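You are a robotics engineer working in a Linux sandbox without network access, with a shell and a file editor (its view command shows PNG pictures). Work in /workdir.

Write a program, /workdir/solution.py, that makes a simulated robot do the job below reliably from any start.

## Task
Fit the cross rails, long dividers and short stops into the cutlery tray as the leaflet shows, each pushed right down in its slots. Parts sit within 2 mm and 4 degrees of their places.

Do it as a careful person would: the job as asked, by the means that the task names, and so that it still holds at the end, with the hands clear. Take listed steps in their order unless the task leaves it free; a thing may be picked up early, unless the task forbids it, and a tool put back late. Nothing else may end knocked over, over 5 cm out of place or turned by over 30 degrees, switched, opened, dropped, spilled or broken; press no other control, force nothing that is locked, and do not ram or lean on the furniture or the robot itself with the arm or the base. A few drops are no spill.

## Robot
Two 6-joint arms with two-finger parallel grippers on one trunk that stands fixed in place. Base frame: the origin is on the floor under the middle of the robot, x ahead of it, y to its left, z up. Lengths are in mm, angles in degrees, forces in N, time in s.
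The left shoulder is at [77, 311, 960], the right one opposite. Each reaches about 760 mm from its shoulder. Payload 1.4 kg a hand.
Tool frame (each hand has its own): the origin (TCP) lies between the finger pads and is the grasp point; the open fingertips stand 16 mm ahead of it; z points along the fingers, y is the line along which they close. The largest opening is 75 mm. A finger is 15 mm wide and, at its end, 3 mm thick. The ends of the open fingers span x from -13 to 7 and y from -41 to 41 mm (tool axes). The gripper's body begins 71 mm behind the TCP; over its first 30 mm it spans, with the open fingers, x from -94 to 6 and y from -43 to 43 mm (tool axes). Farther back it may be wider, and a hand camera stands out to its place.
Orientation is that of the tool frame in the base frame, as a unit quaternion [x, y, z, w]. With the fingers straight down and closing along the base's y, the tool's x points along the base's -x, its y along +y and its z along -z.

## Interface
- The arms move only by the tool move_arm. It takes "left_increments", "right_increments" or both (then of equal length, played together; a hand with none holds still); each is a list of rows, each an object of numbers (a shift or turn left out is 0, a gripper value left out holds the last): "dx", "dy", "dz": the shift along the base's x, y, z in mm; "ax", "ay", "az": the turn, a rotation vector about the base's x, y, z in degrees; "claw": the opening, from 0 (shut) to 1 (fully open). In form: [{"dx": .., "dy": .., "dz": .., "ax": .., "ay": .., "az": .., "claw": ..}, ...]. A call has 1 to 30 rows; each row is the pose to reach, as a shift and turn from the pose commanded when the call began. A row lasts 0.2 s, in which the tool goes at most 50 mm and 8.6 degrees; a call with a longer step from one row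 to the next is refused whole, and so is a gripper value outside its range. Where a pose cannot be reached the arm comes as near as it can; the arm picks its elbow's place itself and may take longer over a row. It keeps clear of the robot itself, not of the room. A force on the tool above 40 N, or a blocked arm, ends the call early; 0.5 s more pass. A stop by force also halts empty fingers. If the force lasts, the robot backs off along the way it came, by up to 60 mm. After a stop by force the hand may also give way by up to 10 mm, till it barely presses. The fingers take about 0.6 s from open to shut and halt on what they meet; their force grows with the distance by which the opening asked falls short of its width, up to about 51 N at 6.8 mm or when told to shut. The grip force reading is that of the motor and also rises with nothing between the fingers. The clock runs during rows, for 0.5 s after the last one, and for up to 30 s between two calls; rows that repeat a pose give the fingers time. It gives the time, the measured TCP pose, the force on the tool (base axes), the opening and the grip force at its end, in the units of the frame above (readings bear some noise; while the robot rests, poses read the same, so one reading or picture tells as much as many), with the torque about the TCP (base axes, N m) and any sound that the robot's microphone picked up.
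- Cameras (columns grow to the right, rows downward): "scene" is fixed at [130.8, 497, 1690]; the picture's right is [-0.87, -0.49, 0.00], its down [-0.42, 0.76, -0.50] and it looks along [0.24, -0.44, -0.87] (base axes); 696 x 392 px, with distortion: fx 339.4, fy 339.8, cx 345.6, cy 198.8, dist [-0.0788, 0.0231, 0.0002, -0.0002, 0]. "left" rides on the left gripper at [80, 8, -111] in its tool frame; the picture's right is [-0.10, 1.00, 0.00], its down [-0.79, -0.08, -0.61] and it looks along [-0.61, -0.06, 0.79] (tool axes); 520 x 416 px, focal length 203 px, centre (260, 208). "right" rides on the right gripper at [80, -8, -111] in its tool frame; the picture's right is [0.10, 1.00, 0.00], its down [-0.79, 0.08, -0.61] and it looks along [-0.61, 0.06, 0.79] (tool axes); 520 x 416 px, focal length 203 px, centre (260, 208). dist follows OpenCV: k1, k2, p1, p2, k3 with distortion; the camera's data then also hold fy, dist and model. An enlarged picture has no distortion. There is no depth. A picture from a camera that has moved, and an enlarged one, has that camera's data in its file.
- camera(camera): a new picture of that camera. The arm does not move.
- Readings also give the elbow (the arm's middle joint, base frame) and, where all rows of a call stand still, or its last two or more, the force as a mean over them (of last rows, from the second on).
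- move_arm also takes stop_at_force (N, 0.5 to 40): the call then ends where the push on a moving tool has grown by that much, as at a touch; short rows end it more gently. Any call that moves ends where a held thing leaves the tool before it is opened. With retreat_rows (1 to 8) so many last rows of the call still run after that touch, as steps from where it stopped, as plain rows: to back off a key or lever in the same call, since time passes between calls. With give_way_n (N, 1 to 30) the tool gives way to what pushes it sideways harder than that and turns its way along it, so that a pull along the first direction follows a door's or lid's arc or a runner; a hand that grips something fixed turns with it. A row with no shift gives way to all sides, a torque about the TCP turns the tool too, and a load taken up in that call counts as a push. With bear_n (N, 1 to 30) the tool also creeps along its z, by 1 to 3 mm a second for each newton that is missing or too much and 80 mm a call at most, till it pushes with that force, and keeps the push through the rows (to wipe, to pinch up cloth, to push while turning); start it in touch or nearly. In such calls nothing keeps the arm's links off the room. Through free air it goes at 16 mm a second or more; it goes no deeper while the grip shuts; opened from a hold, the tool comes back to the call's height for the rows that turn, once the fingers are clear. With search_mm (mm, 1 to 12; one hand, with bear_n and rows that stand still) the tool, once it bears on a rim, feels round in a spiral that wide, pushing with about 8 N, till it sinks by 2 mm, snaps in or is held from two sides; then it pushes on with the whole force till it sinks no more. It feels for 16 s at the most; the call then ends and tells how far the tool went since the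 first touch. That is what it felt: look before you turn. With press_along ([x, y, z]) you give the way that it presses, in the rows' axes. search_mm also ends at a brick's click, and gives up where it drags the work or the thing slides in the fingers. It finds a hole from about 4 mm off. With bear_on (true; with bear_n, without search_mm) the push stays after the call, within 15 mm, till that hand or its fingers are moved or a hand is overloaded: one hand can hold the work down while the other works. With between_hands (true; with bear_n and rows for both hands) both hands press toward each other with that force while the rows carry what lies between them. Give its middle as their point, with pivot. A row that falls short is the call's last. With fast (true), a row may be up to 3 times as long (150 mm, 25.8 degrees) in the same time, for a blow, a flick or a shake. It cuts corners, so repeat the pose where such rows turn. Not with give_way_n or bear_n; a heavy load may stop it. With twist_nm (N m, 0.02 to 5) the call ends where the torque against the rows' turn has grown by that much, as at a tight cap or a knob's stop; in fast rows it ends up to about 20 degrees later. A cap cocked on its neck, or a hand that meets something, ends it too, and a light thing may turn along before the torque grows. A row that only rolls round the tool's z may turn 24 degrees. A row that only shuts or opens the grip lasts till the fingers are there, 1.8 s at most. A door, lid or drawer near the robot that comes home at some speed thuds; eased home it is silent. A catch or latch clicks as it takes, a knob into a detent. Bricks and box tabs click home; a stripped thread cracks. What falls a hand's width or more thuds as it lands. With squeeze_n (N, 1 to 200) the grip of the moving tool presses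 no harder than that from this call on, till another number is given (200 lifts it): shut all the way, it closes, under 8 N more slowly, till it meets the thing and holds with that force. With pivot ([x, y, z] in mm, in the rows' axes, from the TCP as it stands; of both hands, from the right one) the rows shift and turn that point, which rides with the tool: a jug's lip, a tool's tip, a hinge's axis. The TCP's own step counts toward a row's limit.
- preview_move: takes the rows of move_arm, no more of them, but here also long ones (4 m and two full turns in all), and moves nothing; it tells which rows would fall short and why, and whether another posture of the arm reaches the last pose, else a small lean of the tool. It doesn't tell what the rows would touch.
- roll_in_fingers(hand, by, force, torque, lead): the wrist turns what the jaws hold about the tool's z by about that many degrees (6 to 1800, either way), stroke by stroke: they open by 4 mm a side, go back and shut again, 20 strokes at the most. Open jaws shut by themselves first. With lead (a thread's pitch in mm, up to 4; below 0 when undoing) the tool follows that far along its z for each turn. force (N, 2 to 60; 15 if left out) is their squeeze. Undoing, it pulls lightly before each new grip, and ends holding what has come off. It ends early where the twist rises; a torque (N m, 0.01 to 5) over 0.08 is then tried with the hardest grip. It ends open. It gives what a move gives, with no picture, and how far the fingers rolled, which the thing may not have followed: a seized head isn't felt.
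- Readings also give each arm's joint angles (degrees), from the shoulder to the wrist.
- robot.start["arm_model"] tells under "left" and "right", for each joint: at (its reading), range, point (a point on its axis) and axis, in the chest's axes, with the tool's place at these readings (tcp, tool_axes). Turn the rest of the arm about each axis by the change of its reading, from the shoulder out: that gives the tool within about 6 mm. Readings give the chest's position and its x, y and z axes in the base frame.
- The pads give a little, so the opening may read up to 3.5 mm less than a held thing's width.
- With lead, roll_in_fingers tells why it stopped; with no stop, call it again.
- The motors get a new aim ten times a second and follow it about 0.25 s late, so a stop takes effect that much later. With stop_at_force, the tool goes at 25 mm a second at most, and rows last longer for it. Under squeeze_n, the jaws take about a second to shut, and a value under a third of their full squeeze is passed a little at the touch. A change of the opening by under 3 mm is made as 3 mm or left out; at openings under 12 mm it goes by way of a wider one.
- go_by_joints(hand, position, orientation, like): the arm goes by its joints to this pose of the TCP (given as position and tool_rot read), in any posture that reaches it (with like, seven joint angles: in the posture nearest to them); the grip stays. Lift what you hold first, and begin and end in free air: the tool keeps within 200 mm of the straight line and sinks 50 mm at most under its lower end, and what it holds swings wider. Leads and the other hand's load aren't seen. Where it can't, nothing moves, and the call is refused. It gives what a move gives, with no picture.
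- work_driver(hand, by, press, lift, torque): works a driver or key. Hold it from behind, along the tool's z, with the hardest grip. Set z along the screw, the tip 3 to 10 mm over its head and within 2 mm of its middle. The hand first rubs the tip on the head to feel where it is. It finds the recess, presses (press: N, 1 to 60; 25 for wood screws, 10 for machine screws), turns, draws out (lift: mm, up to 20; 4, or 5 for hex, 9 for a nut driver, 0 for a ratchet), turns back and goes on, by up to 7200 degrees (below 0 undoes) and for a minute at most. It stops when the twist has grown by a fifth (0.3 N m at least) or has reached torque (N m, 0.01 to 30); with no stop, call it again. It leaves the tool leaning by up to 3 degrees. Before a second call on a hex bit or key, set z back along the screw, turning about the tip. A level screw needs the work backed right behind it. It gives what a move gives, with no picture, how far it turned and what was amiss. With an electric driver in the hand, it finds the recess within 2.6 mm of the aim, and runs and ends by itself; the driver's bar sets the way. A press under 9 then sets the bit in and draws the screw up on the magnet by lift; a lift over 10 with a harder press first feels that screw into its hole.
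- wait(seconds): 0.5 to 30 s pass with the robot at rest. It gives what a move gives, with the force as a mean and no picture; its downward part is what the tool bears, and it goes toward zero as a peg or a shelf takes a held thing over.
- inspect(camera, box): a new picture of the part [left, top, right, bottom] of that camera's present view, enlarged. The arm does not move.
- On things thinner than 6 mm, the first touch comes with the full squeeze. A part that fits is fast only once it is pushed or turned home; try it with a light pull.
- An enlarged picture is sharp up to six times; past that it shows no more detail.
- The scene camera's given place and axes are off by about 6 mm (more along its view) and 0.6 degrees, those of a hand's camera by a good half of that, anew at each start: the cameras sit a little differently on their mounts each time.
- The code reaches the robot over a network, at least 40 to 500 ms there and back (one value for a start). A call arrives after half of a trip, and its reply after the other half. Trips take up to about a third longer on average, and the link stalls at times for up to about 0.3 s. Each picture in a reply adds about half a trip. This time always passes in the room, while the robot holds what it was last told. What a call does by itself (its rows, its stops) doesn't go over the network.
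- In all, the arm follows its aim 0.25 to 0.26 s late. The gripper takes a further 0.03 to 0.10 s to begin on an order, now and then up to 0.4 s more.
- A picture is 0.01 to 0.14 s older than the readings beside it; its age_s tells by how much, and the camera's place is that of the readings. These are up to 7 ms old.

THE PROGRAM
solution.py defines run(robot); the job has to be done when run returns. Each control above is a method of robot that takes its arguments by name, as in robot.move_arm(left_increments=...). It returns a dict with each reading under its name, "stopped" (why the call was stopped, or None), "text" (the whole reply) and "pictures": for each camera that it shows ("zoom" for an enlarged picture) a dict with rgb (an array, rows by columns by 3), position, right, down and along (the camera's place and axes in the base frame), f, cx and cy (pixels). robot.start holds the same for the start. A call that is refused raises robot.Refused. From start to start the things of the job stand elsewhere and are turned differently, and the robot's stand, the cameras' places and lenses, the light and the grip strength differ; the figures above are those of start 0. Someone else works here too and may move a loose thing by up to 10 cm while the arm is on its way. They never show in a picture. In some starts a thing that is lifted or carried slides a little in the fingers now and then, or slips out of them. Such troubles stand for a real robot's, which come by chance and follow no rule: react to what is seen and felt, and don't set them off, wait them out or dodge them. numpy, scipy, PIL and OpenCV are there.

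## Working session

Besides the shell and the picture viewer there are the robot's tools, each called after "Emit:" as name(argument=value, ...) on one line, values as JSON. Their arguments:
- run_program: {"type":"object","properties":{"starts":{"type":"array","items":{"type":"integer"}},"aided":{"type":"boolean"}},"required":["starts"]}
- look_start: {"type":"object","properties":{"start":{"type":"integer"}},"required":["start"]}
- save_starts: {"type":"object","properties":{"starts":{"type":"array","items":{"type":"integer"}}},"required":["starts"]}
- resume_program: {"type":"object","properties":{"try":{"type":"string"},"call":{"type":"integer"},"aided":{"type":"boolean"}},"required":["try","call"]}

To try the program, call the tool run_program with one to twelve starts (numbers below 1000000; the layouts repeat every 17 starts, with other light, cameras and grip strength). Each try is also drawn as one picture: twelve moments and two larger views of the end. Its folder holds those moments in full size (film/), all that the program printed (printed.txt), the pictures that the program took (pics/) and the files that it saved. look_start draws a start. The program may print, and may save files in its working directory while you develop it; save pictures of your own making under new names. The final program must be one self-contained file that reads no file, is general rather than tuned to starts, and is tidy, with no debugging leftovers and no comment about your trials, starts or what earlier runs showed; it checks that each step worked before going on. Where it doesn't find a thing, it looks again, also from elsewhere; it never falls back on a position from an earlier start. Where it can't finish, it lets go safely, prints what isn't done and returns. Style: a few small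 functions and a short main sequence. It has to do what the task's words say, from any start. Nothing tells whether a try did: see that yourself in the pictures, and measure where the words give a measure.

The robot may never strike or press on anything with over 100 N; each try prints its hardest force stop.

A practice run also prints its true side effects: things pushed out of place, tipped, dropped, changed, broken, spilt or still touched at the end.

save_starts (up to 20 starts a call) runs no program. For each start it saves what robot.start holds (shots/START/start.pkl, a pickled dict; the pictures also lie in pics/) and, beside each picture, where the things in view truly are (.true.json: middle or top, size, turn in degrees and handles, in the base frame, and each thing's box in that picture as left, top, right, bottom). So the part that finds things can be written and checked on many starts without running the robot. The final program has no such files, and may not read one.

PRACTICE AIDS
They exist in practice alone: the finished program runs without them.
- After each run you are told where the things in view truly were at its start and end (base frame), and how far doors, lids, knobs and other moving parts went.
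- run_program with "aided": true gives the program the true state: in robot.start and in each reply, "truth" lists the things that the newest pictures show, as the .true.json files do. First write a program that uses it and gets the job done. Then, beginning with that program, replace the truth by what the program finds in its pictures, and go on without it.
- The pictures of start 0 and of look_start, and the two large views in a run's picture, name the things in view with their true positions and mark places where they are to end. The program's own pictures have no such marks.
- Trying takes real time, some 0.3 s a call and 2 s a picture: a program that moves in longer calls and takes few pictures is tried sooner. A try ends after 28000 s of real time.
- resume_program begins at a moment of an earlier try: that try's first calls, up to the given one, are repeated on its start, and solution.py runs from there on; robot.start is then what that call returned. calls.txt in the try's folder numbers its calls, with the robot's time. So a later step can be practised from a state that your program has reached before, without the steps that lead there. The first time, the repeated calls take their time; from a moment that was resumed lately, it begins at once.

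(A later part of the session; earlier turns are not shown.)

```bash
cd /workdir/dev && cat src/f_skills.py src/g_main.py
```

```text
RIM, EAR_LEDGE, PLAIN_LANE = 50, 12, 15
PRESS_ALONG = {RAIL: 35, DIVIDER: 70, STOP: 0}


def grasp(cell, plan):
    """Line the hand up with the part by sight, and shut it."""
    arm, part, away, views = plan.arm, plan.part, plan.grip.away, []
    cell.missed.append(part.pose @ plan.take)
    if part.shape is STOP:
        cell.stand_by(arm, part)
        views = cell.observe(arm, part)
    over = part.pose @ pose(70 * unit(away)) @ plan.take
    cell.travel(arm, raised(over, max(0, SAFE_Z - 12 - apply(over, TIP)[2])), FULL_OPENING)
    views.append(cell.look(arm))
    cell.place_eye(arm, views[-1], 2)
    if cell.see_again(part, views) < 0.5:
        raise Trouble(f'a {part.shape.name} is not where it was')
    arm.grip(plan.opening)
    arm.move(part.pose @ pose(away) @ plan.take, speed=100, pause=2)
    if cell.see_part(part, [cell.look(arm)], part.pose, (0.5, 2, 0.7, 0.3, 0.3, 1), (0, 3, 0, 0, 0, 0), (1, 1.5, 1, 1, 1, 1)) < 0.4:
        raise Trouble(f'a {part.shape.name} is not under the hand')
    arm.move(part.pose @ plan.take, speed=60)
    if all(arm.settle(part.pose @ plan.take) > limit for limit in (3, 5)):
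        debug('blocked', miss=gap(arm.tool, part.pose @ plan.take), F=arm.force, opening=plan.opening, take=twist(plan.take), tip=apply(plan.take, TIP), err=find_error(cell, part))
        raise Trouble(f'the hand does not get to a {part.shape.name}')
    arm.grip(0)
    debug('shut', miss=twist(inv(arm.tool) @ part.pose @ plan.take), w=arm.opening)
    if abs(arm.opening - plan.grip.width) > 3.5:
        raise Trouble(f'the fingers missed a {part.shape.name}')
    cell.missed.pop()
    arm.held, arm.hold = part, inv(arm.tool) @ part.pose @ plan.take @ inv(plan.grip.pose)


def pick(cell, plan):
    """Take the part and lift it clear."""
    cell.make_room(plan.arm, raised(plan.part.pose @ plan.take, 60), raised(cell.tray.pose @ plan.seat @ plan.grip.pose, 70))
    grasp(cell, plan)
    plan.arm.move(raised(plan.arm.tool, 20), speed=50)


def hand_over(cell, plan):
    """One hand picks the part up as it lies and holds it out for the other to take by its top."""
    giver, part = plan.giver, plan.part
    cell.park(plan.arm)
    pick(cell, giver)
    cell.travel(giver.arm, cell.tray.pose @ giver.seat @ inv(giver.arm.hold))
    cell.stand_by(plan.arm, part)
    watch(cell, giver, 4)
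    grasp(cell, plan)
    let_go(giver.arm, giver.grip.width + 20, -giver.arm.tool[:3, 2])
    cell.park(giver.arm)


def shove(cell, push):
    """With the shut fingertips, push a part that no hand gets round to where one does."""
    _, arm, tool, shift, part = push
    debug('shove', shift=shift[:3, 3], spot=apply(inv(cell.tray.pose) @ tool, TIP), cost=cost, arm=arm.side, heading=yaw(tool @ DOWN), lean=np.degrees(np.arccos(-tool[2, 2])))
    cell.missed.append(tool)
    cell.make_room(arm, arm.tool, tool)
    cell.travel(arm, raised(tool, 70), FULL_OPENING)
    cell.place_eye(arm, cell.look(arm), 2)
    arm.grip(0)
    arm.move(raised(tool, 20), tool, speed=60)
    arm.settle(tool)
    arm.move(shift @ tool, speed=40)
    arm.settle(shift @ tool, 4, 2)
    let_go(arm, 0)
    part.pose = shift @ part.pose


def offset(cell, plan):
    """Where the part is from its seat: lengthwise, and across and up at its two ends."""
    seen = inv(cell.tray.pose @ plan.seat) @ plan.part.pose
    ends = apply(seen, np.outer((-1, 1), (plan.part.shape.size[0] / 2, 0, 0)))
    return seen[0, 3], ends[:, 1], ends[:, 2]


def both_views(cell, plan, doubt):
    far, own = cell.observe(cell.other(plan.arm), plan.part), cell.look(plan.arm)
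    if not cell.place_eye(plan.arm, own, doubt) and not far:
        raise Trouble('neither camera sees the tray')
    return [own] + far


def watch(cell, plan, doubt=1):
    """Look at the held part and the tray with both hands' cameras. The part can slide and swivel between the pads."""
    arm, part = plan.arm, plan.part
    slip = twist(arm.hold @ plan.grip.pose) * (1, 0, 1, 0, 1, 0)
    arm.hold = pose(slip[:3], slip[3:]) @ inv(plan.grip.pose)
    views = both_views(cell, plan, doubt)
    part.pose = arm.tool @ arm.hold
    spread = (0.5 * doubt, 0.5, 0.5 * doubt, 0.25, 0.25 * doubt, 0.25)
    swivel = np.degrees(1 / np.linalg.norm(apply(arm.hold, part.shape.points)[:, ::2], axis=1).max())
    in_lane = part.shape is STOP and offset(cell, plan)[2].max() < RIM - 5
    for reach, stride in [(0, 2)] if in_lane else [(4 + 4 * doubt, 2), (36, 3)]:
        lattice = np.outer((reach, stride), (1, 0, 1, 0, swivel, 0)) + [[0], [1e-6]]
        share = cell.see_part(part, views, arm.tool, spread, *lattice, 0.15)
        if share > 0.5 + doubt / 16:
            break
    if 0.4 < share < 0.5 + doubt / 16 and part.shape is not STOP:
        cell.see_lengthwise(part, views)
    arm.hold = inv(arm.tool) @ part.pose
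    debug('state', x=offset(cell, plan)[0], y=offset(cell, plan)[1], h=offset(cell, plan)[2], F=arm.force, slip=twist(arm.hold @ plan.grip.pose), err=true_error(cell, plan))
    return offset(cell, plan)


def work(cell, plan, place, push, shake=(0, 0, 0), rows=28):
    """Aim the part at a place near its seat and push it, shaking it lengthwise, across and round the upright.

    place, push (force and moment about the middle of the part's foot) and shake are in the seat's frame."""
    arm = plan.arm
    debug('work', offset=twist(place), push=push, shake=shake)
    place = cell.tray.pose @ plan.seat @ place
    tool = place @ inv(arm.hold)
    aims = []
    for phase in np.linspace(0, 2 * np.pi, rows if any(shake) else 1):
        along, across, turn = np.sin(phase * np.array((2, 1, 3))) * shake
        force, moment = np.add(push, (along, across, 0, 0, 0, turn)).reshape(2, 3) @ place[:3, :3].T
        aims.append(arm.aim_for(tool, np.r_[force, moment + np.cross(place[:3, 3] - tool[:3, 3], force)]))
    arm.play(arm.line(arm.aim, aims[0], 40) + aims[1:] + aims[-1:])


def set_down(cell, plan, ledge):
    """Line the part up just over this place in the seat's frame, where it meets a ledge, and lower it there."""
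    arm = plan.arm
    for _ in range(3):
        tool = cell.tray.pose @ plan.seat @ raised(pose(ledge), 5) @ inv(arm.hold)
        arm.move(tool, speed=60)
        arm.settle(tool)
        along, across, heights = watch(cell, plan, 2)
        if abs(along - ledge[0]) < 1 and np.abs(across - ledge[1]).max() < 1 + ledge[1] / 5 and np.ptp(heights) < 2.5:
            break
    arm.play(arm.line(arm.aim, raised(arm.aim, max(-8, ledge[2] - 0.5 - heights.mean())), 30))


def enter_grooves(cell, plan):
    """Get a long part's near end into its groove, push it home lengthwise, then find the far groove."""
    length, near = plan.part.shape.size[0], np.sign(plan.grip.pose[0, 0])
    ledge = (-1.5 * near, 0, RIM)
    set_down(cell, plan, ledge)
    work(cell, plan, pose(ledge), (0, 0, -3, 0, 0.3 * length * near, 0))
    for turn in range(6):
        along, across, heights = watch(cell, plan)
        if heights.max() < RIM - 3:
            return True
        if abs(along) > 4 or np.abs(across).max() > 5:
            return False
        force, dipped = 1.0 + 0.3 * turn, heights.min() < RIM - 2.5 and np.ptp(heights) > 0.7
        low = (-1, 1)[heights.argmin()] if dipped else -np.sign(along)
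        dip = pose((0, 0, RIM - 3), (0, low * np.degrees(6 / length), 0))
        work(cell, plan, dip, ((0.7 + 0.8 * dipped) * low, 0, -3 - dipped, 0, 0, 0), (0, force, force * length * dipped))
    return False


def pass_ledge(cell, plan, ledge, shake):
    set_down(cell, plan, ledge)
    work(cell, plan, pose(ledge), (0, 0, -2.5, 0, 0, 0))
    for turn in range(5):
        along, across, heights = watch(cell, plan)
        if heights.mean() < ledge[2] - 2.5:
            return True
        if abs(along) > 4 or heights.mean() > ledge[2] + 5:
            return False
        work(cell, plan, pose(ledge), (0, 0, -3, 0, 0, 0), np.array(shake) * (1 + turn / 4))
    return False


def enter_lane(cell, plan):
    """Get a stop's body between the lane's walls where they are plain, and then its ears into their notches."""
    return (pass_ledge(cell, plan, (0, PLAIN_LANE, RIM), (1.2, 0, 0))
            and sink(cell, plan, (0, PLAIN_LANE, EAR_LEDGE + 8))
            and pass_ledge(cell, plan, (0, 0, EAR_LEDGE), (0, 1.5, 120)))


def sink(cell, plan, goal=(0, 0, 0)):
    """Lower the part between its guides to this place in the seat's frame, shaking it where it catches."""
    left, stuck = offset(cell, plan)[2].mean() - goal[2], 0
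    for _ in range(12):
        if left < 2.5 + goal[2] / 4 or stuck == 5:
            break
        if stuck:
            force = 1.0 + 0.4 * stuck
            work(cell, plan, raised(pose(goal), left), (0, 0, -4, 0, 0, 0), (force, force, 100 * force))
        else:
            work(cell, plan, raised(pose(goal), max(0, left - 26)), (0, 0, -1 if goal[2] else -3, 0, 0, 0))
        before, left = left, watch(cell, plan)[2].mean() - goal[2]
        stuck = stuck + 1 if before - left < (4 if stuck else np.clip(before - 7, 0.5, 19)) else 0
    return left < 2.5 + goal[2] / 4


def insert(cell, plan):
    """Bring the held part as far down into its seat as the grip allows."""
    arm, is_stop = plan.arm, plan.part.shape is STOP
    cell.travel(arm, cell.tray.pose @ plan.seat @ pose((0, PLAIN_LANE * is_stop, RIM + 22)) @ inv(arm.hold))
    cell.stand_by(cell.other(arm), plan.part)
    for _ in range(3):
        watch(cell, plan, 4)
        if plan.part.shape.size[2] - apply(inv(arm.hold), TIP)[2] < 8 and not plan.grip.short:
            raise Trouble(f'a {plan.part.shape.name} has slid down in the fingers')
        if (enter_lane if is_stop else enter_grooves)(cell, plan):
            if not plan.grip.short and sink(cell, plan):
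                work(cell, plan, np.eye(4), (0, 0, -8, 0, 0, 0))
            return
        arm.move(arm.tool, raised(arm.tool, RIM + 15 - offset(cell, plan)[2].min()), speed=60)
    raise Trouble(f'a {plan.part.shape.name} does not go into its slots')


def let_go(arm, opening, away=(0, 0, 1)):
    arm.held = None
    arm.play(arm.line(arm.aim, arm.aim_for(arm.tool), 60))
    arm.grip(min(opening, FULL_OPENING))
    arm.move(pose(np.multiply(away, 55)) @ arm.tool, speed=100, pause=2)


def put_back(cell, plan, origin):
    """Set the held part down where it was taken from, or on the tray if that was the other hand."""
    arm = plan.arm
    place = cell.tray.pose @ raised(plan.seat, RIM) if plan.giver else origin @ plan.take @ inv(plan.grip.pose)
    cell.travel(arm, raised(place, 25) @ inv(arm.hold))
    cell.place_eye(arm, cell.look(arm), 2)
    for height in (14, 2):
        arm.move(raised(place, height) @ inv(arm.hold), speed=40)
        arm.settle(raised(place, height) @ inv(arm.hold))
    arm.play(arm.line(arm.aim, raised(arm.aim, -8), 30))


def height_left(cell, plan):
    """How far the cameras see the freed part above its seat; infinite if it is not in or over its slots."""
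    part, tilt = plan.part, np.degrees(3 / plan.part.shape.size[0])
    views = both_views(cell, plan, 3)
    part.pose = cell.tray.pose @ plan.seat
    share = cell.see_part(part, views, part.pose, (0.3, 0.3, 1, 0.3, tilt / 3, 0.2), (0, 0, 42, 0, 9 * tilt, 0), (1, 1, 1.5, 1, tilt, 1))
    debug('state', x=offset(cell, plan)[0], y=offset(cell, plan)[1], h=offset(cell, plan)[2], home=share, err=true_error(cell, plan))
    return offset(cell, plan)[2].max() if share > 0.5 else np.inf


def press(cell, plan):
    """Push the part's higher end down with the shut fingertips."""
    arm, shape, heights = plan.arm, plan.part.shape, offset(cell, plan)[2]
    tool = cell.tray.pose @ plan.seat @ plan.grip.pose
    top = apply(cell.tray.pose @ plan.seat, (PRESS_ALONG[shape] * (-1, 1)[heights.argmax()], 0, shape.size[2]))
    tool = pose(top - apply(tool, TIP)) @ tool
    over = raised(tool, max(0, heights.max()) + 8)
    arm.move(raised(over, 25), opening=0, pause=4)
    arm.move(over, speed=60)
    arm.settle(over)
    aims = arm.line(arm.aim, arm.aim_for(tool), 30)
    arm.play(aims + arm.line(aims[-1], arm.aim_for(tool, np.array((0, 0, -7, 0, 0, 0))), 40))
    arm.move(tool, raised(over, 37), speed=100)
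    arm.grip(FULL_OPENING)


def press_home(cell, plan):
    """Press the freed part while it is not seen right down."""
    height = height_left(cell, plan)
    for turn in range(3):
        if height > 1.5 or plan.grip.short and not turn:
            press(cell, plan)
            height = height_left(cell, plan)
    if height > 2:
        raise Trouble(f'a {plan.part.shape.name} is not seen right down in its slots')


def drag_tray(cell, distance):
    """Take the tray by its near wall and slide it this far from the robot, pushing harder till it is there."""
    walls = [(arm, hand_pose((-145, 30 * arm.sign, 38), -90 * arm.sign, 10) @ pose((0, 0, -16))) for arm in cell.arms]
    arm, wall = min(walls, key=lambda pair: strain(pair[0], [cell.ahead @ pair[1]], 90))
    cell.park(cell.other(arm))
    cell.stand_by(arm, cell.tray)
    cell.observe(arm, cell.tray)
    for height, opening in ((70, FULL_OPENING), (30, 34)):
        cell.travel(arm, raised(cell.ahead @ wall, height), opening)
        cell.place_eye(arm, cell.look(arm), 3)
    arm.move(cell.ahead @ wall, speed=60)
    if arm.settle(cell.ahead @ wall) < 5:
        arm.grip(0)
        before, way = arm.tool, np.sign(distance) * cell.ahead[:3, 0]
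        goal = pose(abs(distance) * way) @ before
        debug('tray held', w=arm.opening, miss=gap(before, cell.ahead @ wall))
        for force in range(0, 11, 2):
            if gap(arm.tool, goal)[:3] @ way > 6:
                aims = arm.line(arm.aim, arm.aim_for(goal, np.r_[force * way, 0, 0, 0]), 50)
                arm.play(aims + aims[-1:])
                debug('dragged', force=force, left=gap(arm.tool, goal), F=arm.force)
        cell.move_tray(on_table(arm.tool @ inv(before) @ cell.tray.pose) @ inv(cell.tray.pose))
    let_go(arm, 34)
    cell.stand_by(arm, cell.tray)
    cell.observe(arm, cell.tray)
    debug('tray slid', tray=twist(cell.tray.pose), asked=distance)


def slide_tray(cell, goal):
    """Drag the tray lengthwise till its middle is seen abreast of this point."""
    for _ in range(3):
        distance = np.clip(apply(inv(cell.ahead), goal)[0], -PULL, 2 * PULL)
        if abs(distance) < 12:
            return
        drag_tray(cell, distance)
def fit(cell, plan):
    """One go at taking a part and seating it."""
    debug('=====', name=plan.part.shape.name, arm=plan.arm.side, cost=plan.cost, seat=plan.seat[:2, 3], width=plan.grip.width, lean=np.degrees(np.arccos(-plan.grip.pose[2, 2])), giver=plan.giver.grip.width if plan.giver else 0)
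    (hand_over if plan.giver else pick)(cell, plan)
    insert(cell, plan)
    let_go(plan.arm, plan.grip.width + 16)
    press_home(cell, plan)
    cell.loose.remove(plan.part)
    cell.tick_off(plan.part, plan.seat)


def free_hands(cell, plan, origin):
    """After a failed go, set the part down if it is still held, and open and lift the hands."""
    for step in filter(None, (plan, plan.giver)):
        if step.arm.held:
            with suppress(Trouble):
                put_back(cell, step, origin)
        let_go(step.arm, max(step.arm.opening, step.opening), unit(plan.part.pose[:3, :3] @ step.grip.away + (0, 0, 9)))
        if step.giver:
            cell.park(step.arm)


def try_plan(cell, plan):
    """Fit the part, or first push it to a better place. Unless it is then seated, look where it has got to."""
    part, origin = plan.part, plan.part.pose
    pushes = shoves(cell, part) if plan.cost > (AWKWARD if part.strayed else HOPELESS - 1) else ()
    push = min(pushes, key=by_cost, default=None)
    if push and push.cost < plan.cost - 10:
        shove(cell, push)
    elif plan.arm:
        try:
            return fit(cell, plan)
        except Exception as trouble:
            print(f'Trying again: {trouble}.')
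            free_hands(cell, plan, origin)
    recover(cell, part)


def fill_seats(cell, shape):
    for _ in range(len(SEATS[shape]) + 8):
        search(cell, [shape])
        try_plan(cell, next_plan(cell, shape))
        if not cell.empty(shape):
            return
    raise Trouble(f'too many tries at a {shape.name}')


def fill_tray(cell):
    survey(cell)
    fill_seats(cell, RAIL)
    fill_seats(cell, DIVIDER)
    home, pulled = cell.middle, too_far(cell, STOP)
    if pulled:
        slide_tray(cell, apply(cell.ahead, (-PULL, 0, 0)))
    try:
        fill_seats(cell, STOP)
    finally:
        if pulled:
            slide_tray(cell, home)


def run(robot):
    cell = Cell(robot)
    try:
        fill_tray(cell)
    except Exception as trouble:
        print(f'Stopped: {trouble}.')
    for arm in cell.arms:
        cell.park(arm)
    left = [f'{len(cell.empty(shape))} {shape.name}' for shape in SEATS if cell.empty(shape)]
    print('Not fitted: ' + ', '.join(left) if left else 'All nine parts are seated.')
```

```bash
cd /workdir/dev && cat src/e_plan.py src/d_cell.py src/d_survey.py; sed -n 120,140p /workdir/runs/031_start254/calls.txt | cut -c1-160
```

```text
FACE_GRIPS = {RAIL: (-22, 15), DIVIDER: (-40, 22), STOP: (0, 18)}
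EAR_GRIP = 4
PULL = 42

HANDOVER, AWKWARD, HOPELESS = 15, 50, 150
ODD_SPOTS = {RAIL: corners((-93, -70, -25, 25, 70, 93), 0, 0),
             DIVIDER: corners((-130, -65, -35, 20, 72, 130), 0, 0),
             STOP: corners((-10, 0, 10), 0, (-12, 0))}

# In the part's frame, pose is the tool's and away takes it clear; short is how far above its seat it has to let the part go.
Grip = namedtuple('Grip', 'pose width away short cost')
Plan = namedtuple('Plan', 'cost arm seat grip part take opening giver', defaults=(None,) * 7)
Shove = namedtuple('Shove', 'cost arm tool shift part')
by_cost = attrgetter('cost')


def grips(shape):
    """The ways to hold a part near its top: by its faces, or a stop by its ears where the arm has to reach far."""
    along, depth = FACE_GRIPS[shape]
    for lean, flip in product(range(0, 50, 5), WAYS_ROUND):
        centring = depth * (np.tan(np.radians(lean)) - np.tan(np.radians(42 - lean))) / 2
        faces = hand_pose((along + centring, 0, shape.size[2] - depth), 0, lean) @ pose((0, 0, -16))
        yield Grip(flip @ faces, shape.size[1], np.array([0, 0, depth + 14]), 0, lean / 8)
        if shape is STOP:
            ears = hand_pose((0, 0, shape.size[2] - EAR_GRIP), 90, lean) @ pose((-3.5, 0, -15.5))
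            yield Grip(flip @ ears, shape.size[0], np.array([0, 0, EAR_GRIP + 14]), EAR_GRIP, 6 + lean / 8)


def odd_grips(shape):
    """The ways to hold a part that has fallen over: across any of its sides that the hand spans, from all round."""
    sides = [((0, 0, 0), shape.size[1]), ((90, 0, 0), shape.size[2])] + [((0, 0, 90), 44)] * (shape is STOP)
    for (across, width), spot, turn, flip, scant in product(sides, ODD_SPOTS[shape], range(0, 360, 15), WAYS_ROUND, (0, 2.5)):
        tips = pose(spot + (0, 0, shape.size[2] / 2), across) @ pose(turn=(0, turn, 0)) @ flip
        if abs(spot @ tips[:3, 1]) < 0.1 and (shape is STOP or abs(tips[0, 2]) < 0.75):
            deeper = shape.size[1] / 2 - 1 - 5 * abs(tips[1, 0]) - scant
            yield Grip(tips @ pose(np.subtract((0, 0, deeper), TIP)), width, -35 * tips[:3, 2], 0, (spot[0] / 50) ** 2 + 4 * scant)


def trunk_room(tool):
    """How much nearer the robot lets the hand come to the beam that carries the arms, or to a shoulder."""
    x, y, z = apply(tool, hand_points(FULL_OPENING)).T
    beam = np.hypot((x - 135).clip(0), (z - 825).clip(0))
    shoulder = np.linalg.norm([x - 60, np.abs(y) - 300, (z - 960).clip(0)], axis=0)
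    return min(beam.min() - 35, shoulder.min() - 70)


def strain(arm, tools, bend):
    """How awkward these poses are for the arm, which is at its best with the elbow bent, the wrist off its stops and the trunk clear."""
    cost, joints = 0, arm.zero
    for tool in tools:
        joints, miss = arm.solve(tool, joints)
        if miss > 0.5:
            return np.inf
        room = np.minimum(joints - arm.limits[:, 0], arm.limits[:, 1] - joints)
        near_trunk = max(0, 10 - trunk_room(arm.chain(joints)[0]))
        cost = max(cost, max(0, bend - joints[2]) ** 2 / 50 + ((12 - room[3:]).clip(0) ** 2).sum() / 10 + near_trunk ** 2 / 4)
    return cost


def crowding(tool, opening, things):
    points = apply(tool, hand_points(opening))
    room = np.minimum(clearances(points, things), points[:, 2] - TABLE_Z + 3)
    return max(0, 5 - room.min()) ** 2 / 2 + 2 * (room < 0).sum()


def faces_outward(arm, tool):
    return tool[:2, 0] @ unit(tool[:2, 3] - arm.pivots[0, :2]) < 0.3


def seat_plans(cell, shape, seat):
    """The ways to hold a part while it goes into this seat, best first."""
    plans, staying = [], cell.fitted + [part for part in cell.loose if not part.strayed]
    for arm, grip in product(cell.arms, grips(shape)):
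        tool = raised(cell.tray.pose @ seat @ grip.pose, 2 * grip.short)
        if faces_outward(arm, tool):
            cost = grip.cost + strain(arm, [tool, raised(tool, 60)], 70) + crowding(tool, grip.width + 14, staying)
            plans.append(Plan(cost, arm, seat, grip))
    return sorted(plans, key=by_cost)


def takes(plan):
    return [flip @ plan.grip.pose for flip in (WAYS_ROUND[:1] if plan.part.shape is DIVIDER else WAYS_ROUND)]


def distrust(cell, tool):
    """The cost of bringing the fingertips back to where they failed, which is more in the same attitude."""
    near = [missed for missed in cell.missed if np.linalg.norm(apply(missed, TIP) - apply(tool, TIP)) < 22]
    return sum(10 + 6 * (np.linalg.norm(gap(missed, tool)[3:]) < 20) for missed in near)


def with_take(cell, plan, take, limit):
    """The plan, with the cost of taking its part from where it is in this way; infinite where it passes the limit."""
    tool = plan.part.pose @ take
    cost = plan.cost + distrust(cell, tool)
    if cost < limit and faces_outward(plan.arm, tool):
        cost += strain(plan.arm, [tool, raised(tool, 45)], 50)
        if cost < limit:
            openings = [min(FULL_OPENING, plan.grip.width + room) for room in (22, 14, 8)]
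            penalty, opening = min((crowding(tool, opening, cell.besides(plan.part)) + 1.8 * i, opening) for i, opening in enumerate(openings))
            return plan._replace(cost=cost + penalty, take=take, opening=opening)
    return plan._replace(cost=np.inf)


def best_plan(cell, part, seat, plans):
    """The best of these ways by which the part can also be taken from where it is."""
    best = Plan(HOPELESS, seat=seat, part=part)
    for plan in plans:
        plan = plan._replace(part=part)
        for take in takes(plan):
            best = min(best, with_take(cell, plan, take, best.cost), key=by_cost)
    return best


def match_parts(cell, shape):
    """Plans for the empty seats of this kind, as far as there are parts, with the least cost in all."""
    parts = [part for part in cell.loose if part.shape is shape]
    ways = [(seat, seat_plans(cell, shape, seat)) for seat in cell.empty(shape)]
    plans = [[best_plan(cell, part, *way) for part in parts] for way in ways]
    return [plans[i][j] for i, j in zip(*linear_sum_assignment([[plan.cost for plan in row] for row in plans]))]


def hands_apart(giver, taker):
    """The room between two hands on one part, less a margin that grows toward their wrists."""
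    giving, taking = (hand_points(plan.grip.width + 14) for plan in (giver, taker))
    distances = cKDTree(apply(giver.take, giving)).query(apply(taker.take, taking))[0]
    return (distances - 0.25 * np.linalg.norm(taking - TIP, axis=1)).min()


def meetings(cell, giver, taker):
    """Poses of the part over the tray at which each hand comes down on it from its own side."""
    first, second = giver.take[:3, 2], taker.take[:3, 2]
    down, across = unit(first + second), unit(first - second) * taker.arm.sign
    between = frame_of((giver.take + taker.take)[:3, 3] / 2, [np.cross(across, down), across, down])
    for heading, lean in product((0, -30, 30, -60, 60), (0, 30)):
        place = hand_pose(((cell.middle[0] + 380) / 2, cell.middle[1] / 2, SAFE_Z + 60), heading, lean) @ inv(between)
        yield raised(place, max(0, SAFE_Z + 10 - apply(place, giver.part.shape.points)[:, 2].min()))


def handover_plan(cell, direct):
    """The direct plan, or a better one in which the other hand picks the part up as it lies and passes it on."""
    best, part = direct, direct.part
    givers = [with_take(cell, Plan(HANDOVER + grip.cost, arm, None, grip, part), grip.pose, direct.cost)
              for arm, grip in product(cell.arms, odd_grips(part.shape)) if (part.pose @ grip.pose)[2, 2] < -0.6]
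    takers = [plan._replace(part=part) for seat in cell.empty(part.shape) for plan in seat_plans(cell, part.shape, seat)]
    takers = [plan._replace(take=take, opening=min(FULL_OPENING, plan.grip.width + 22)) for plan in takers for take in takes(plan)]
    pairs = [(giver, taker) for giver, taker in product(givers, takers)
             if giver.cost < direct.cost and giver.arm is not taker.arm and -0.6 < giver.take[:3, 2] @ taker.take[:3, 2] < 0.5]
    for giver, taker in sorted(pairs, key=lambda pair: pair[0].cost + pair[1].cost):
        if giver.cost + taker.cost > best.cost - 3:
            break
        cost = giver.cost + taker.cost + max(0, 6 - hands_apart(giver, taker)) ** 2
        for place in meetings(cell, giver, taker) if cost < best.cost else ():
            total = cost + strain(giver.arm, [place @ giver.take], 50)
            if total < best.cost:
                total += strain(taker.arm, [place @ raised(taker.take, height) for height in (0, 70)], 50)
                best = min(best, taker._replace(cost=total, giver=giver._replace(seat=inv(cell.tray.pose) @ place)), key=by_cost)
    return best


def shoves(cell, part):
    """The ways to push a part lengthwise, but not past the tray's ends, costed also by how well it can be taken afterwards."""
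    place, others, (length, _, height) = part.pose, cell.besides(part), part.shape.size
    for sign, distance in product((1, -1), (45, 80, 115)):
        shift = pose(sign * distance * place[:3, 0] * (1, 1, 0))
        part.pose = shift @ place
        swept = np.linspace(apply(place, part.shape.points), part.points, 5).reshape(-1, 3)
        ahead = apply(inv(cell.ahead), part.points)[:, 0]
        free = clearances(swept, others).min() > -2.5 and abs(ahead.min() + ahead.max()) < 250 and ahead.max() < 225
        after = next_plan(cell, part.shape).cost + distance / 20 if free else np.inf
        part.pose = place
        spots = apply(place, corners(-sign * (length / 2 + 10), 0, np.array((0.2, 0.5, 0.8)) * height)) - (0, 0, 1.5)
        for arm, spot, heading, lean in product(cell.arms, spots, range(-90, 91, 30), (0, 20, 40)):
            tool = hand_pose(np.maximum(spot, (0, -np.inf, TABLE_Z + 1.5)), heading, lean) @ pose(np.negative(TIP))
            cost = after + distrust(cell, tool) + crowding(tool, 0, cell.things) + crowding(shift @ tool, 0, others)
            if cost < HOPELESS and faces_outward(arm, tool):
                yield Shove(cost + strain(arm, [raised(tool, 60), tool, shift @ tool], 50), arm, tool, shift, part)


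def next_plan(cell, shape):
    """A part that strayed goes first, as it may lie in the way of the others."""
    plan = max(match_parts(cell, shape), key=lambda plan: plan.part.strayed, default=None)
    if not plan:
        raise Trouble(f'no {shape.name} is to be seen')
    return handover_plan(cell, plan) if plan.part.strayed or plan.cost > AWKWARD else plan


def too_far(cell, shape):
    """Whether the arms would reach these seats much better with the tray pulled toward the robot."""
    shift, costs = pose(-PULL * cell.ahead[:3, 0]), []
    for motion in (shift, inv(shift)):
        costs.append(max([plan.cost for plan in match_parts(cell, shape)], default=0))
        cell.move_tray(motion)
    return costs[0] > costs[1] + 10
SAFE_Z = TABLE_Z + 78
# From where a hand seeks the tray (x, y toward its own side, z, heading, lean), and spots round the tray to look down on.
POSTS = ((300, 250, 1060, -25, 15), (330, 80, 1080, -20, 10), (300, 300, 1060, 10, 15), (240, 180, 1080, -45, 0))
SPOTS = ((0, -240), (0, 200), (-80, -290), (-80, 270), (60, -200), (60, 170), (0, -380), (0, 360), (-180, -100), (-180, 100))


def viewpoint(arm, target, heading, lean, distance):
    """The tool pose at which the camera has the target in the free part of its picture."""
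    tool = hand_pose((0, 0, 0), heading, lean)
    return pose(target - apply(tool @ arm.mount, distance * unit(np.array([0, -0.45, 1])))) @ tool


def reachable(arm, tools):
    """Those of these poses that are in free air and well within reach, each with its joint angles."""
    found = []
    for tool in tools:
        points = apply(tool, hand_points(FULL_OPENING))
        if points[:, 2].min() > SAFE_Z + 30 and points[:, 0].min() > 160:
            joints, miss = arm.solve(tool, arm.zero, margin=12)
            if miss < 1:
                found.append((tool, joints))
    return found


def viewpoints(arm, target, distances):
    bearing = np.degrees(np.arctan2(*(target - arm.pivots[0])[1::-1]))
    return reachable(arm, [viewpoint(arm, target, bearing + turn, lean, distance)
                           for distance, lean, turn in product(distances, (0, 15, 30), (0, -40, 40, -80, 80))])


class Cell:
    """What is known of the tray and the parts, and the arms that look at them."""

    def __init__(self, robot):
        self.arms = [Arm(robot, side) for side in ('left', 'right')]
        self.tray, self.loose, self.done, self.missed = None, [], [], []

    @property
    def fitted(self):
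        return [self.tray] + self.done

    @property
    def things(self):
        return self.fitted + self.loose

    @property
    def middle(self):
        return raised(self.tray.pose, 50)[:3, 3]

    @property
    def ahead(self):
        """The tray's pose, with x away from the robot."""
        return self.tray.pose @ WAYS_ROUND[int(self.tray.pose[0, 0] < 0)]

    def besides(self, part):
        return [thing for thing in self.things if thing is not part]

    def empty(self, shape):
        return [seat for seat in SEATS[shape] if not any(part.seat is seat for part in self.done)]

    def lacks(self, shape):
        return len(self.empty(shape)) > sum(part.shape is shape for part in self.loose)

    def tick_off(self, part, seat):
        part.pose, part.seat = self.tray.pose @ seat, seat
        self.done.append(part)

    def other(self, arm):
        return self.arms[arm is self.arms[0]]

    def look(self, arm, *enlarged):
        return arm.picture(*enlarged).hide(self.other(arm).lumps())

    def move_tray(self, motion):
        for thing in self.fitted:
            thing.pose = motion @ thing.pose

    def travel(self, arm, tool, opening=None):
        """Up, across and down."""
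        points = np.vstack(hand_lumps(arm.opening) + ([apply(arm.hold, arm.held.shape.points)] if arm.held else []))
        rise, fall = (SAFE_Z - apply(end, points)[:, 2].min() for end in (arm.tool, tool))
        if rise > 5:
            arm.move(raised(arm.tool, rise), speed=120)
        arm.correct(inv(arm.fix))
        arm.move(*([raised(tool, fall)] if fall > 5 else []), tool, opening=opening, pause=2)

    def park(self, arm):
        self.travel(arm, hand_pose((270, 420 * arm.sign, TABLE_Z + 250), 0))

    def make_room(self, worker, *tools):
        """Park the idle arm if it is near the way of the working one through these poses."""
        idle = self.other(worker)
        tree = cKDTree(np.vstack(idle.lumps()))
        joints = np.linspace(*[worker.solve(tool, worker.zero)[0] for tool in (tools[0], tools[-1])], 4)
        if min(tree.query(np.vstack(worker.lumps(q)))[0].min() for q in joints) < 80:
            self.park(idle)

    def stand_by(self, arm, part):
        """Put an empty hand where it is clear of the other arm and faces the part."""
        lumps = self.other(arm).lumps()
        tree, middle = cKDTree(np.vstack(lumps)), part.points.mean(0)

        def cost(option):
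            tool, joints = option
            view = View(arm.lens, tool @ arm.mount).hide(lumps)
            sight = middle - view.eye[:3, 3]
            end_on = (unit(sight[:2]) @ part.pose[:2, 0]) ** 2
            room = tree.query(np.vstack(arm.lumps(joints)))[0].min()
            beyond = apply(inv(self.ahead) @ tool, PALM)[:, 0].max() - 150
            return (8 * (1 - view.shows(part)) + 6 * end_on + max(0, 90 - room) / 5 + max(0, beyond) / 10
                    + np.linalg.norm(sight) / 150 + np.abs(joints - arm.joints).max() / 100)

        options = reachable(arm, [viewpoint(arm, (middle + self.middle) / 2, -arm.sign * heading, lean, distance)
                                  for heading, lean, distance in product(range(-15, 120, 15), (20, 33, 45), (290, 360, 450))])
        tool, joints = min(options or [(arm.tool, arm.joints)], key=cost)
        debug('post', tool=twist(tool)[:3], heading=yaw(tool @ DOWN), joints=joints, cost=cost((tool, joints)), options=len(options))
        if np.abs(joints - arm.joints).max() > 3:
            self.travel(arm, tool, FULL_OPENING)

    def place_eye(self, arm, view, doubt):
        """Correct the arm's pose, which is off by up to doubt degrees, by where its camera sees the tray."""
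        stride, spread = np.degrees(3 / view.focal), np.array((2, 2, 2, 0.5, 0.5, 0.5)) * doubt
        lattice = (0, 0, 4 * doubt, doubt + 0.5, doubt + 0.5, doubt - 1), (1, 1, 15, stride, stride, 2.5)
        share, motion = match([view], self.fitted, self.things, view.eye, spread, *lattice)
        if share > 0.4:
            view.eye = inv(motion) @ view.eye
            share, motion = match([view], self.fitted, self.things, view.eye, spread)
            view.eye = inv(motion) @ view.eye
        debug('eye', view, self.fitted, self.things, share=share, moved=gap(arm.tool, view.eye @ inv(arm.mount)))
        if share > 0.68:
            arm.correct(view.eye @ inv(arm.eye))
        view.eye = arm.eye
        return share > 0.68

    def follow_tray(self, arm, view):
        """As place_eye, for an arm at rest in free air: a shift along the table counts as the tray's."""
        fix = arm.fix
        if not self.place_eye(arm, view, 2):
            return False
        shift = on_table(fix @ inv(arm.fix) @ self.tray.pose) @ inv(self.tray.pose)
        self.move_tray(shift)
        arm.correct(shift)
        view.eye = arm.eye
        return True

    def seek_tray(self, arm):
        """Look far round its last place for a tray that was moved."""
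        view = self.look(arm)
        share, motion = match([view], self.fitted, self.things, self.tray.pose, (4, 4, 2, 0.5, 0.5, 1),
                              (105, 105, 0, 0, 0, 20), (5, 5, 1, 1, 1, 2.5))
        debug('seek', share=share, moved=twist(inv(self.tray.pose) @ motion @ self.tray.pose))
        if share > 0.6:
            self.move_tray(on_table(motion @ self.tray.pose) @ inv(self.tray.pose))

    def observe(self, arm, part):
        """An enlarged view of a part and the tray from an empty hand, as a list that is empty if the tray is not in it."""
        middle = apply(part.pose, (0, 0, part.shape.size[2] / 3))
        times = 1.28 * np.linalg.norm(arm.eye[:3, 3] - middle) / (part.shape.size[0] / 2 + 100)
        view = self.look(arm, middle, max(1.2, times))
        if self.follow_tray(arm, view):
            return [view]
        self.seek_tray(arm)
        return [view] if self.follow_tray(arm, view) else []

    def see_again(self, part, views):
        """As see_part, for a part that lies about as it was last seen."""
        spread = (3, 3, 3, 2, 2, 2) if part.strayed else (3, 3, 2, 0.3, 0.3, 1)
        self.see_part(part, views, part.pose, spread, (12, 9, 3 + 6 * part.strayed, 0, 0, 2), (2, 1.5, 3, 1, 1, 1))
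        return self.see_lengthwise(part, views)

    def see_lengthwise(self, part, views):
        """As see_part, from places all along the part's own line: its notches look alike."""
        start, count, fits = part.pose, int(part.shape.size[0] / 24), []
        for shift in range(-count, count + 1):
            part.pose = start @ pose((8 * shift, 0, 0))
            share = self.see_part(part, views, part.pose, (3, 1, 1, 0.3, 0.3, 0.3))
            fits.append(Fit(share - 0.04 * bool(shift), part.pose))
        share, part.pose = best_fit(fits)
        return share

    def see_part(self, part, views, frame, spread, *lattice):
        """Move the part to where the views show it; gives the share of its edges that fit."""
        share, motion = match(views, [part], self.things, frame, spread, *lattice)
        before = part.pose
        if share > 0.3:
            part.pose = motion @ part.pose
            share, motion = match(views, [part], self.things, frame, np.array(spread) / 3)
        part.pose = motion @ part.pose if share > 0.4 else before
        for view in views:
            debug('part', view, [part], self.things, share=share, moved=twist(inv(frame) @ part.pose @ inv(before) @ frame))
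        return share
LOOK_ALIKES = {RAIL: [(0, 0, 0), (180, 0, 0)],
               DIVIDER: [(0, 0, 0), (180, 0, 0), (0, 180, 0), (0, 0, 180)],
               STOP: [(0, pitch, 0) for pitch in (0, 90, 180, 270)]}


def find_tray(cell, arm):
    """Look from post to post for the tray; gives the joint angles and the true camera pose where it was seen."""
    for x, y, z, heading, lean in POSTS:
        cell.travel(arm, hand_pose((x, y * arm.sign, z), heading * arm.sign, lean), FULL_OPENING)
        view = arm.picture()
        arm.find_fingers(view)
        view.eye = arm.eye
        seen = locate_tray(view)
        if seen is not None:
            cell.tray = cell.tray or Thing(TRAY, on_table(seen))
            seen = seen @ WAYS_ROUND[int(seen[:3, 0] @ cell.tray.pose[:3, 0] < 0)]
            return arm.joints, cell.tray.pose @ inv(seen) @ view.eye
    raise Trouble(f'the {arm.side} camera does not find the tray')


def calibrate(cell, arm):
    """Look at the tray from well-spread postures and fit the arm's model to what the camera saw; gives the views."""
    sightings, views = [find_tray(cell, arm)], []
    arm.calibrate(sightings)
    options = viewpoints(arm, cell.middle, (260, 330))
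    while options and len(sightings) < 5:
        distances = [min(np.linalg.norm(joints - seen) for seen, _ in sightings) for _, joints in options]
        cell.travel(arm, options.pop(np.argmax(distances))[0])
        view = arm.picture()
        arm.find_fingers(view)
        view.eye = arm.eye
        if cell.place_eye(arm, view, 5):
            sightings.append((arm.joints, view.eye))
            views.append(view)
            misses = arm.calibrate(sightings)
            debug('miss', joints=arm.joints, miss=misses, offsets=arm.offsets, base=twist(arm.base))
            if misses.max() > 5:
                sightings.pop(misses.argmax())
                arm.calibrate(sightings)
        else:
            sightings = [find_tray(cell, arm)]
            arm.calibrate(sightings)
    return views


def find_parts(cell, views, shape):
    """Add the parts of this shape that near views show well to the loose ones."""
    def fitted(part, place, near):
        part.pose, turn = place, 200 / shape.size[0]
        lattice = (shape.size[0] / 5, 8, 4, 0, 0, 3 * turn), (3, 2, 4, 1, 1, turn)
        share = cell.see_part(part, near, place, (3, 3, 3, 0.3, 0.3, turn), *lattice)
        share = cell.see_lengthwise(part, near) if share > 0.4 else share
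        debug('found', name=shape.name, share=share, views=len(near), at=twist(part.pose), err=find_error(cell, part))
        return Fit(share, part.pose)

    for place in part_places(views, shape, cell.tray):
        others, part = cell.things, Thing(shape, place @ WAYS_ROUND[int(place[:3, 0] @ cell.tray.pose[:3, 0] < 0)])
        if cell.lacks(shape) and clearances(part.points, others).min() > 1:
            near = [view for view in views if view.shows(part) > 0.6 and np.linalg.norm((view.eye - place)[:2, 3]) < 330]
            near = sorted(near, key=lambda view: np.linalg.norm((view.eye - place)[:2, 3]))[:2]
            cell.loose.append(part)
            best = fitted(part, part.pose, near)
            if shape is DIVIDER and best.share > 0.5:
                turned = fitted(part, best.pose @ HALF_TURN, near)
                best = best_fit([best, fitted(part, turned.pose @ HALF_TURN, near)])
                best = turned if turned.share > best.share + 0.15 else best
            part.pose = best.pose
            hidden = min([(cast(view.eye[:3, 3], part.points, cell.fitted)[0] < 1).mean() for view in near], default=1)
            debug('kept', share=best.share, hidden=hidden, clear=clearances(part.points, others).min())
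            if best.share < 0.6 or hidden > 0.45 or part.pose[2, 3] > FOOT_Z + 5 or clearances(part.points, others).min() < 0:
                cell.loose.remove(part)


def look_at(cell, target, distance=360, earlier=(), times=None):
    """A view of the target from above and from elsewhere than the earlier ones, as a list that is empty if no hand gets there."""
    def cost(option):
        arm, tool = option
        eye = tool @ arm.mount
        apart = min([np.linalg.norm((eye - view.eye)[:3, 3]) for view in earlier] + [220])
        tray_seen = min(0.5, View(arm.lens, eye).shows(cell.tray))
        return np.linalg.norm(eye[:2, 3] - target[:2]) + np.linalg.norm(arm.pivots[0] - tool[:3, 3]) / 4 - 2 * apart - 800 * tray_seen

    aims = target, target + 90 * unit(cell.middle - target)
    options = [(arm, tool) for arm, aim in product(cell.arms, aims) for tool, _ in viewpoints(arm, aim, (distance,))]
    if not options:
        return []
    arm, tool = min(options, key=cost)
    cell.make_room(arm, arm.tool, tool)
    cell.travel(arm, tool, FULL_OPENING)
    view = cell.look(arm)
    if not cell.place_eye(arm, view, 2):
        cell.seek_tray(arm)
        cell.place_eye(arm, view, 2)
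    return [cell.look(arm, target, times) if times else view]


def search(cell, shapes, views=()):
    """Look round the tray till the parts of these shapes are all found."""
    views = list(views)
    for spots in zip(SPOTS[::2], SPOTS[1::2]):
        if any(map(cell.lacks, shapes)):
            views += [view for spot in spots for view in look_at(cell, apply(cell.ahead, (*spot, 40)))]
            for shape in filter(cell.lacks, SEATS if views else ()):
                find_parts(cell, views, shape)


def find_stray(cell, part, views, reach):
    """Add the part to the loose ones if the views show it, any way up, round its last place."""
    shape, last, others = part.shape, part.pose, cell.things
    middle, turns = pose((0, 0, shape.size[2] / 2)), np.degrees(2 / shape.size[[2, 0, 0]])

    def fitted(place, turn):
        part.pose, stride = place @ pose(turn=turn) @ inv(middle), np.r_[3, 3, 3, 3 * turns]
        share = cell.see_part(part, views, part.pose @ middle, 1.3 * stride, stride * (1 + shape.size[0] // 40, 1, 1, 1, 1, 1), stride)
        return Fit(share + 0.03 * min(0, clearances(part.points, others).min() + 2, part.points[:, 2].min() - TABLE_Z + 2), part.pose)

    places = stray_places(views, shape, others, last, reach)
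    cell.loose.append(part)
    stayed = Fit(cell.see_again(part, views), part.pose)
    best = best_fit(fitted(place, turn) for place in places[:4] for turn in LOOK_ALIKES[shape])
    best = best_fit([fitted(best.pose @ middle, turn) for turn in LOOK_ALIKES[shape]])
    debug('stayed', share=stayed.share, best=best.share)
    best = stayed if stayed.share > max(0.7, best.share - 0.06) else best
    part.pose = best.pose
    for view in views:
        debug('stray', view, [part], cell.things, share=best.share, at=twist(inv(cell.tray.pose) @ part.pose), err=stray_error(cell, part))
    if best.share < 0.7:
        part.pose = last
        cell.loose.remove(part)
    return best.share >= 0.7


def recover(cell, part):
    """Look for a part that is no longer where it should be. It may also have dropped into a seat."""
    cell.loose.remove(part)
    part.strayed, target, views = True, np.r_[part.points.mean(0)[:2], TABLE_Z + 30], []
    for reach, distance, times in ((35, 300, 1.6), (35, 240, 1.6), (90, 380, 1.3)):
        for _ in range(3):
            views += look_at(cell, target, distance, views[-3:], times)
        if views and find_stray(cell, part, views[-3:], reach):
            break
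    for seat, way in product(cell.empty(part.shape), WAYS_ROUND):
        if np.linalg.norm(part.points - apply(cell.tray.pose @ seat @ way, part.shape.points), axis=1).max() < 3:
            cell.loose = [other for other in cell.loose if other is not part]
            return cell.tick_off(part, seat)


def survey(cell):
    views = []
    for arm in cell.arms:
        cell.park(cell.other(arm))
        views += calibrate(cell, arm)
    search(cell, SEATS, views)
120 307.2 s move_arm
121 308.9 s move_arm
122 311.1 s move_arm
123 312.9 s move_arm
124 315.6 s move_arm
125 315.9 s camera
126 316.4 s inspect
127 321.6 s move_arm
128 326.9 s move_arm
129 327.2 s camera
130 327.8 s inspect
131 333.6 s move_arm
132 338.4 s move_arm
133 338.8 s camera
134 339.3 s inspect
135 363.1 s move_arm
136 363.4 s camera
137 366.1 s move_arm
138 366.4 s camera
139 368.5 s move_arm
140 369.8 s move_arm
```

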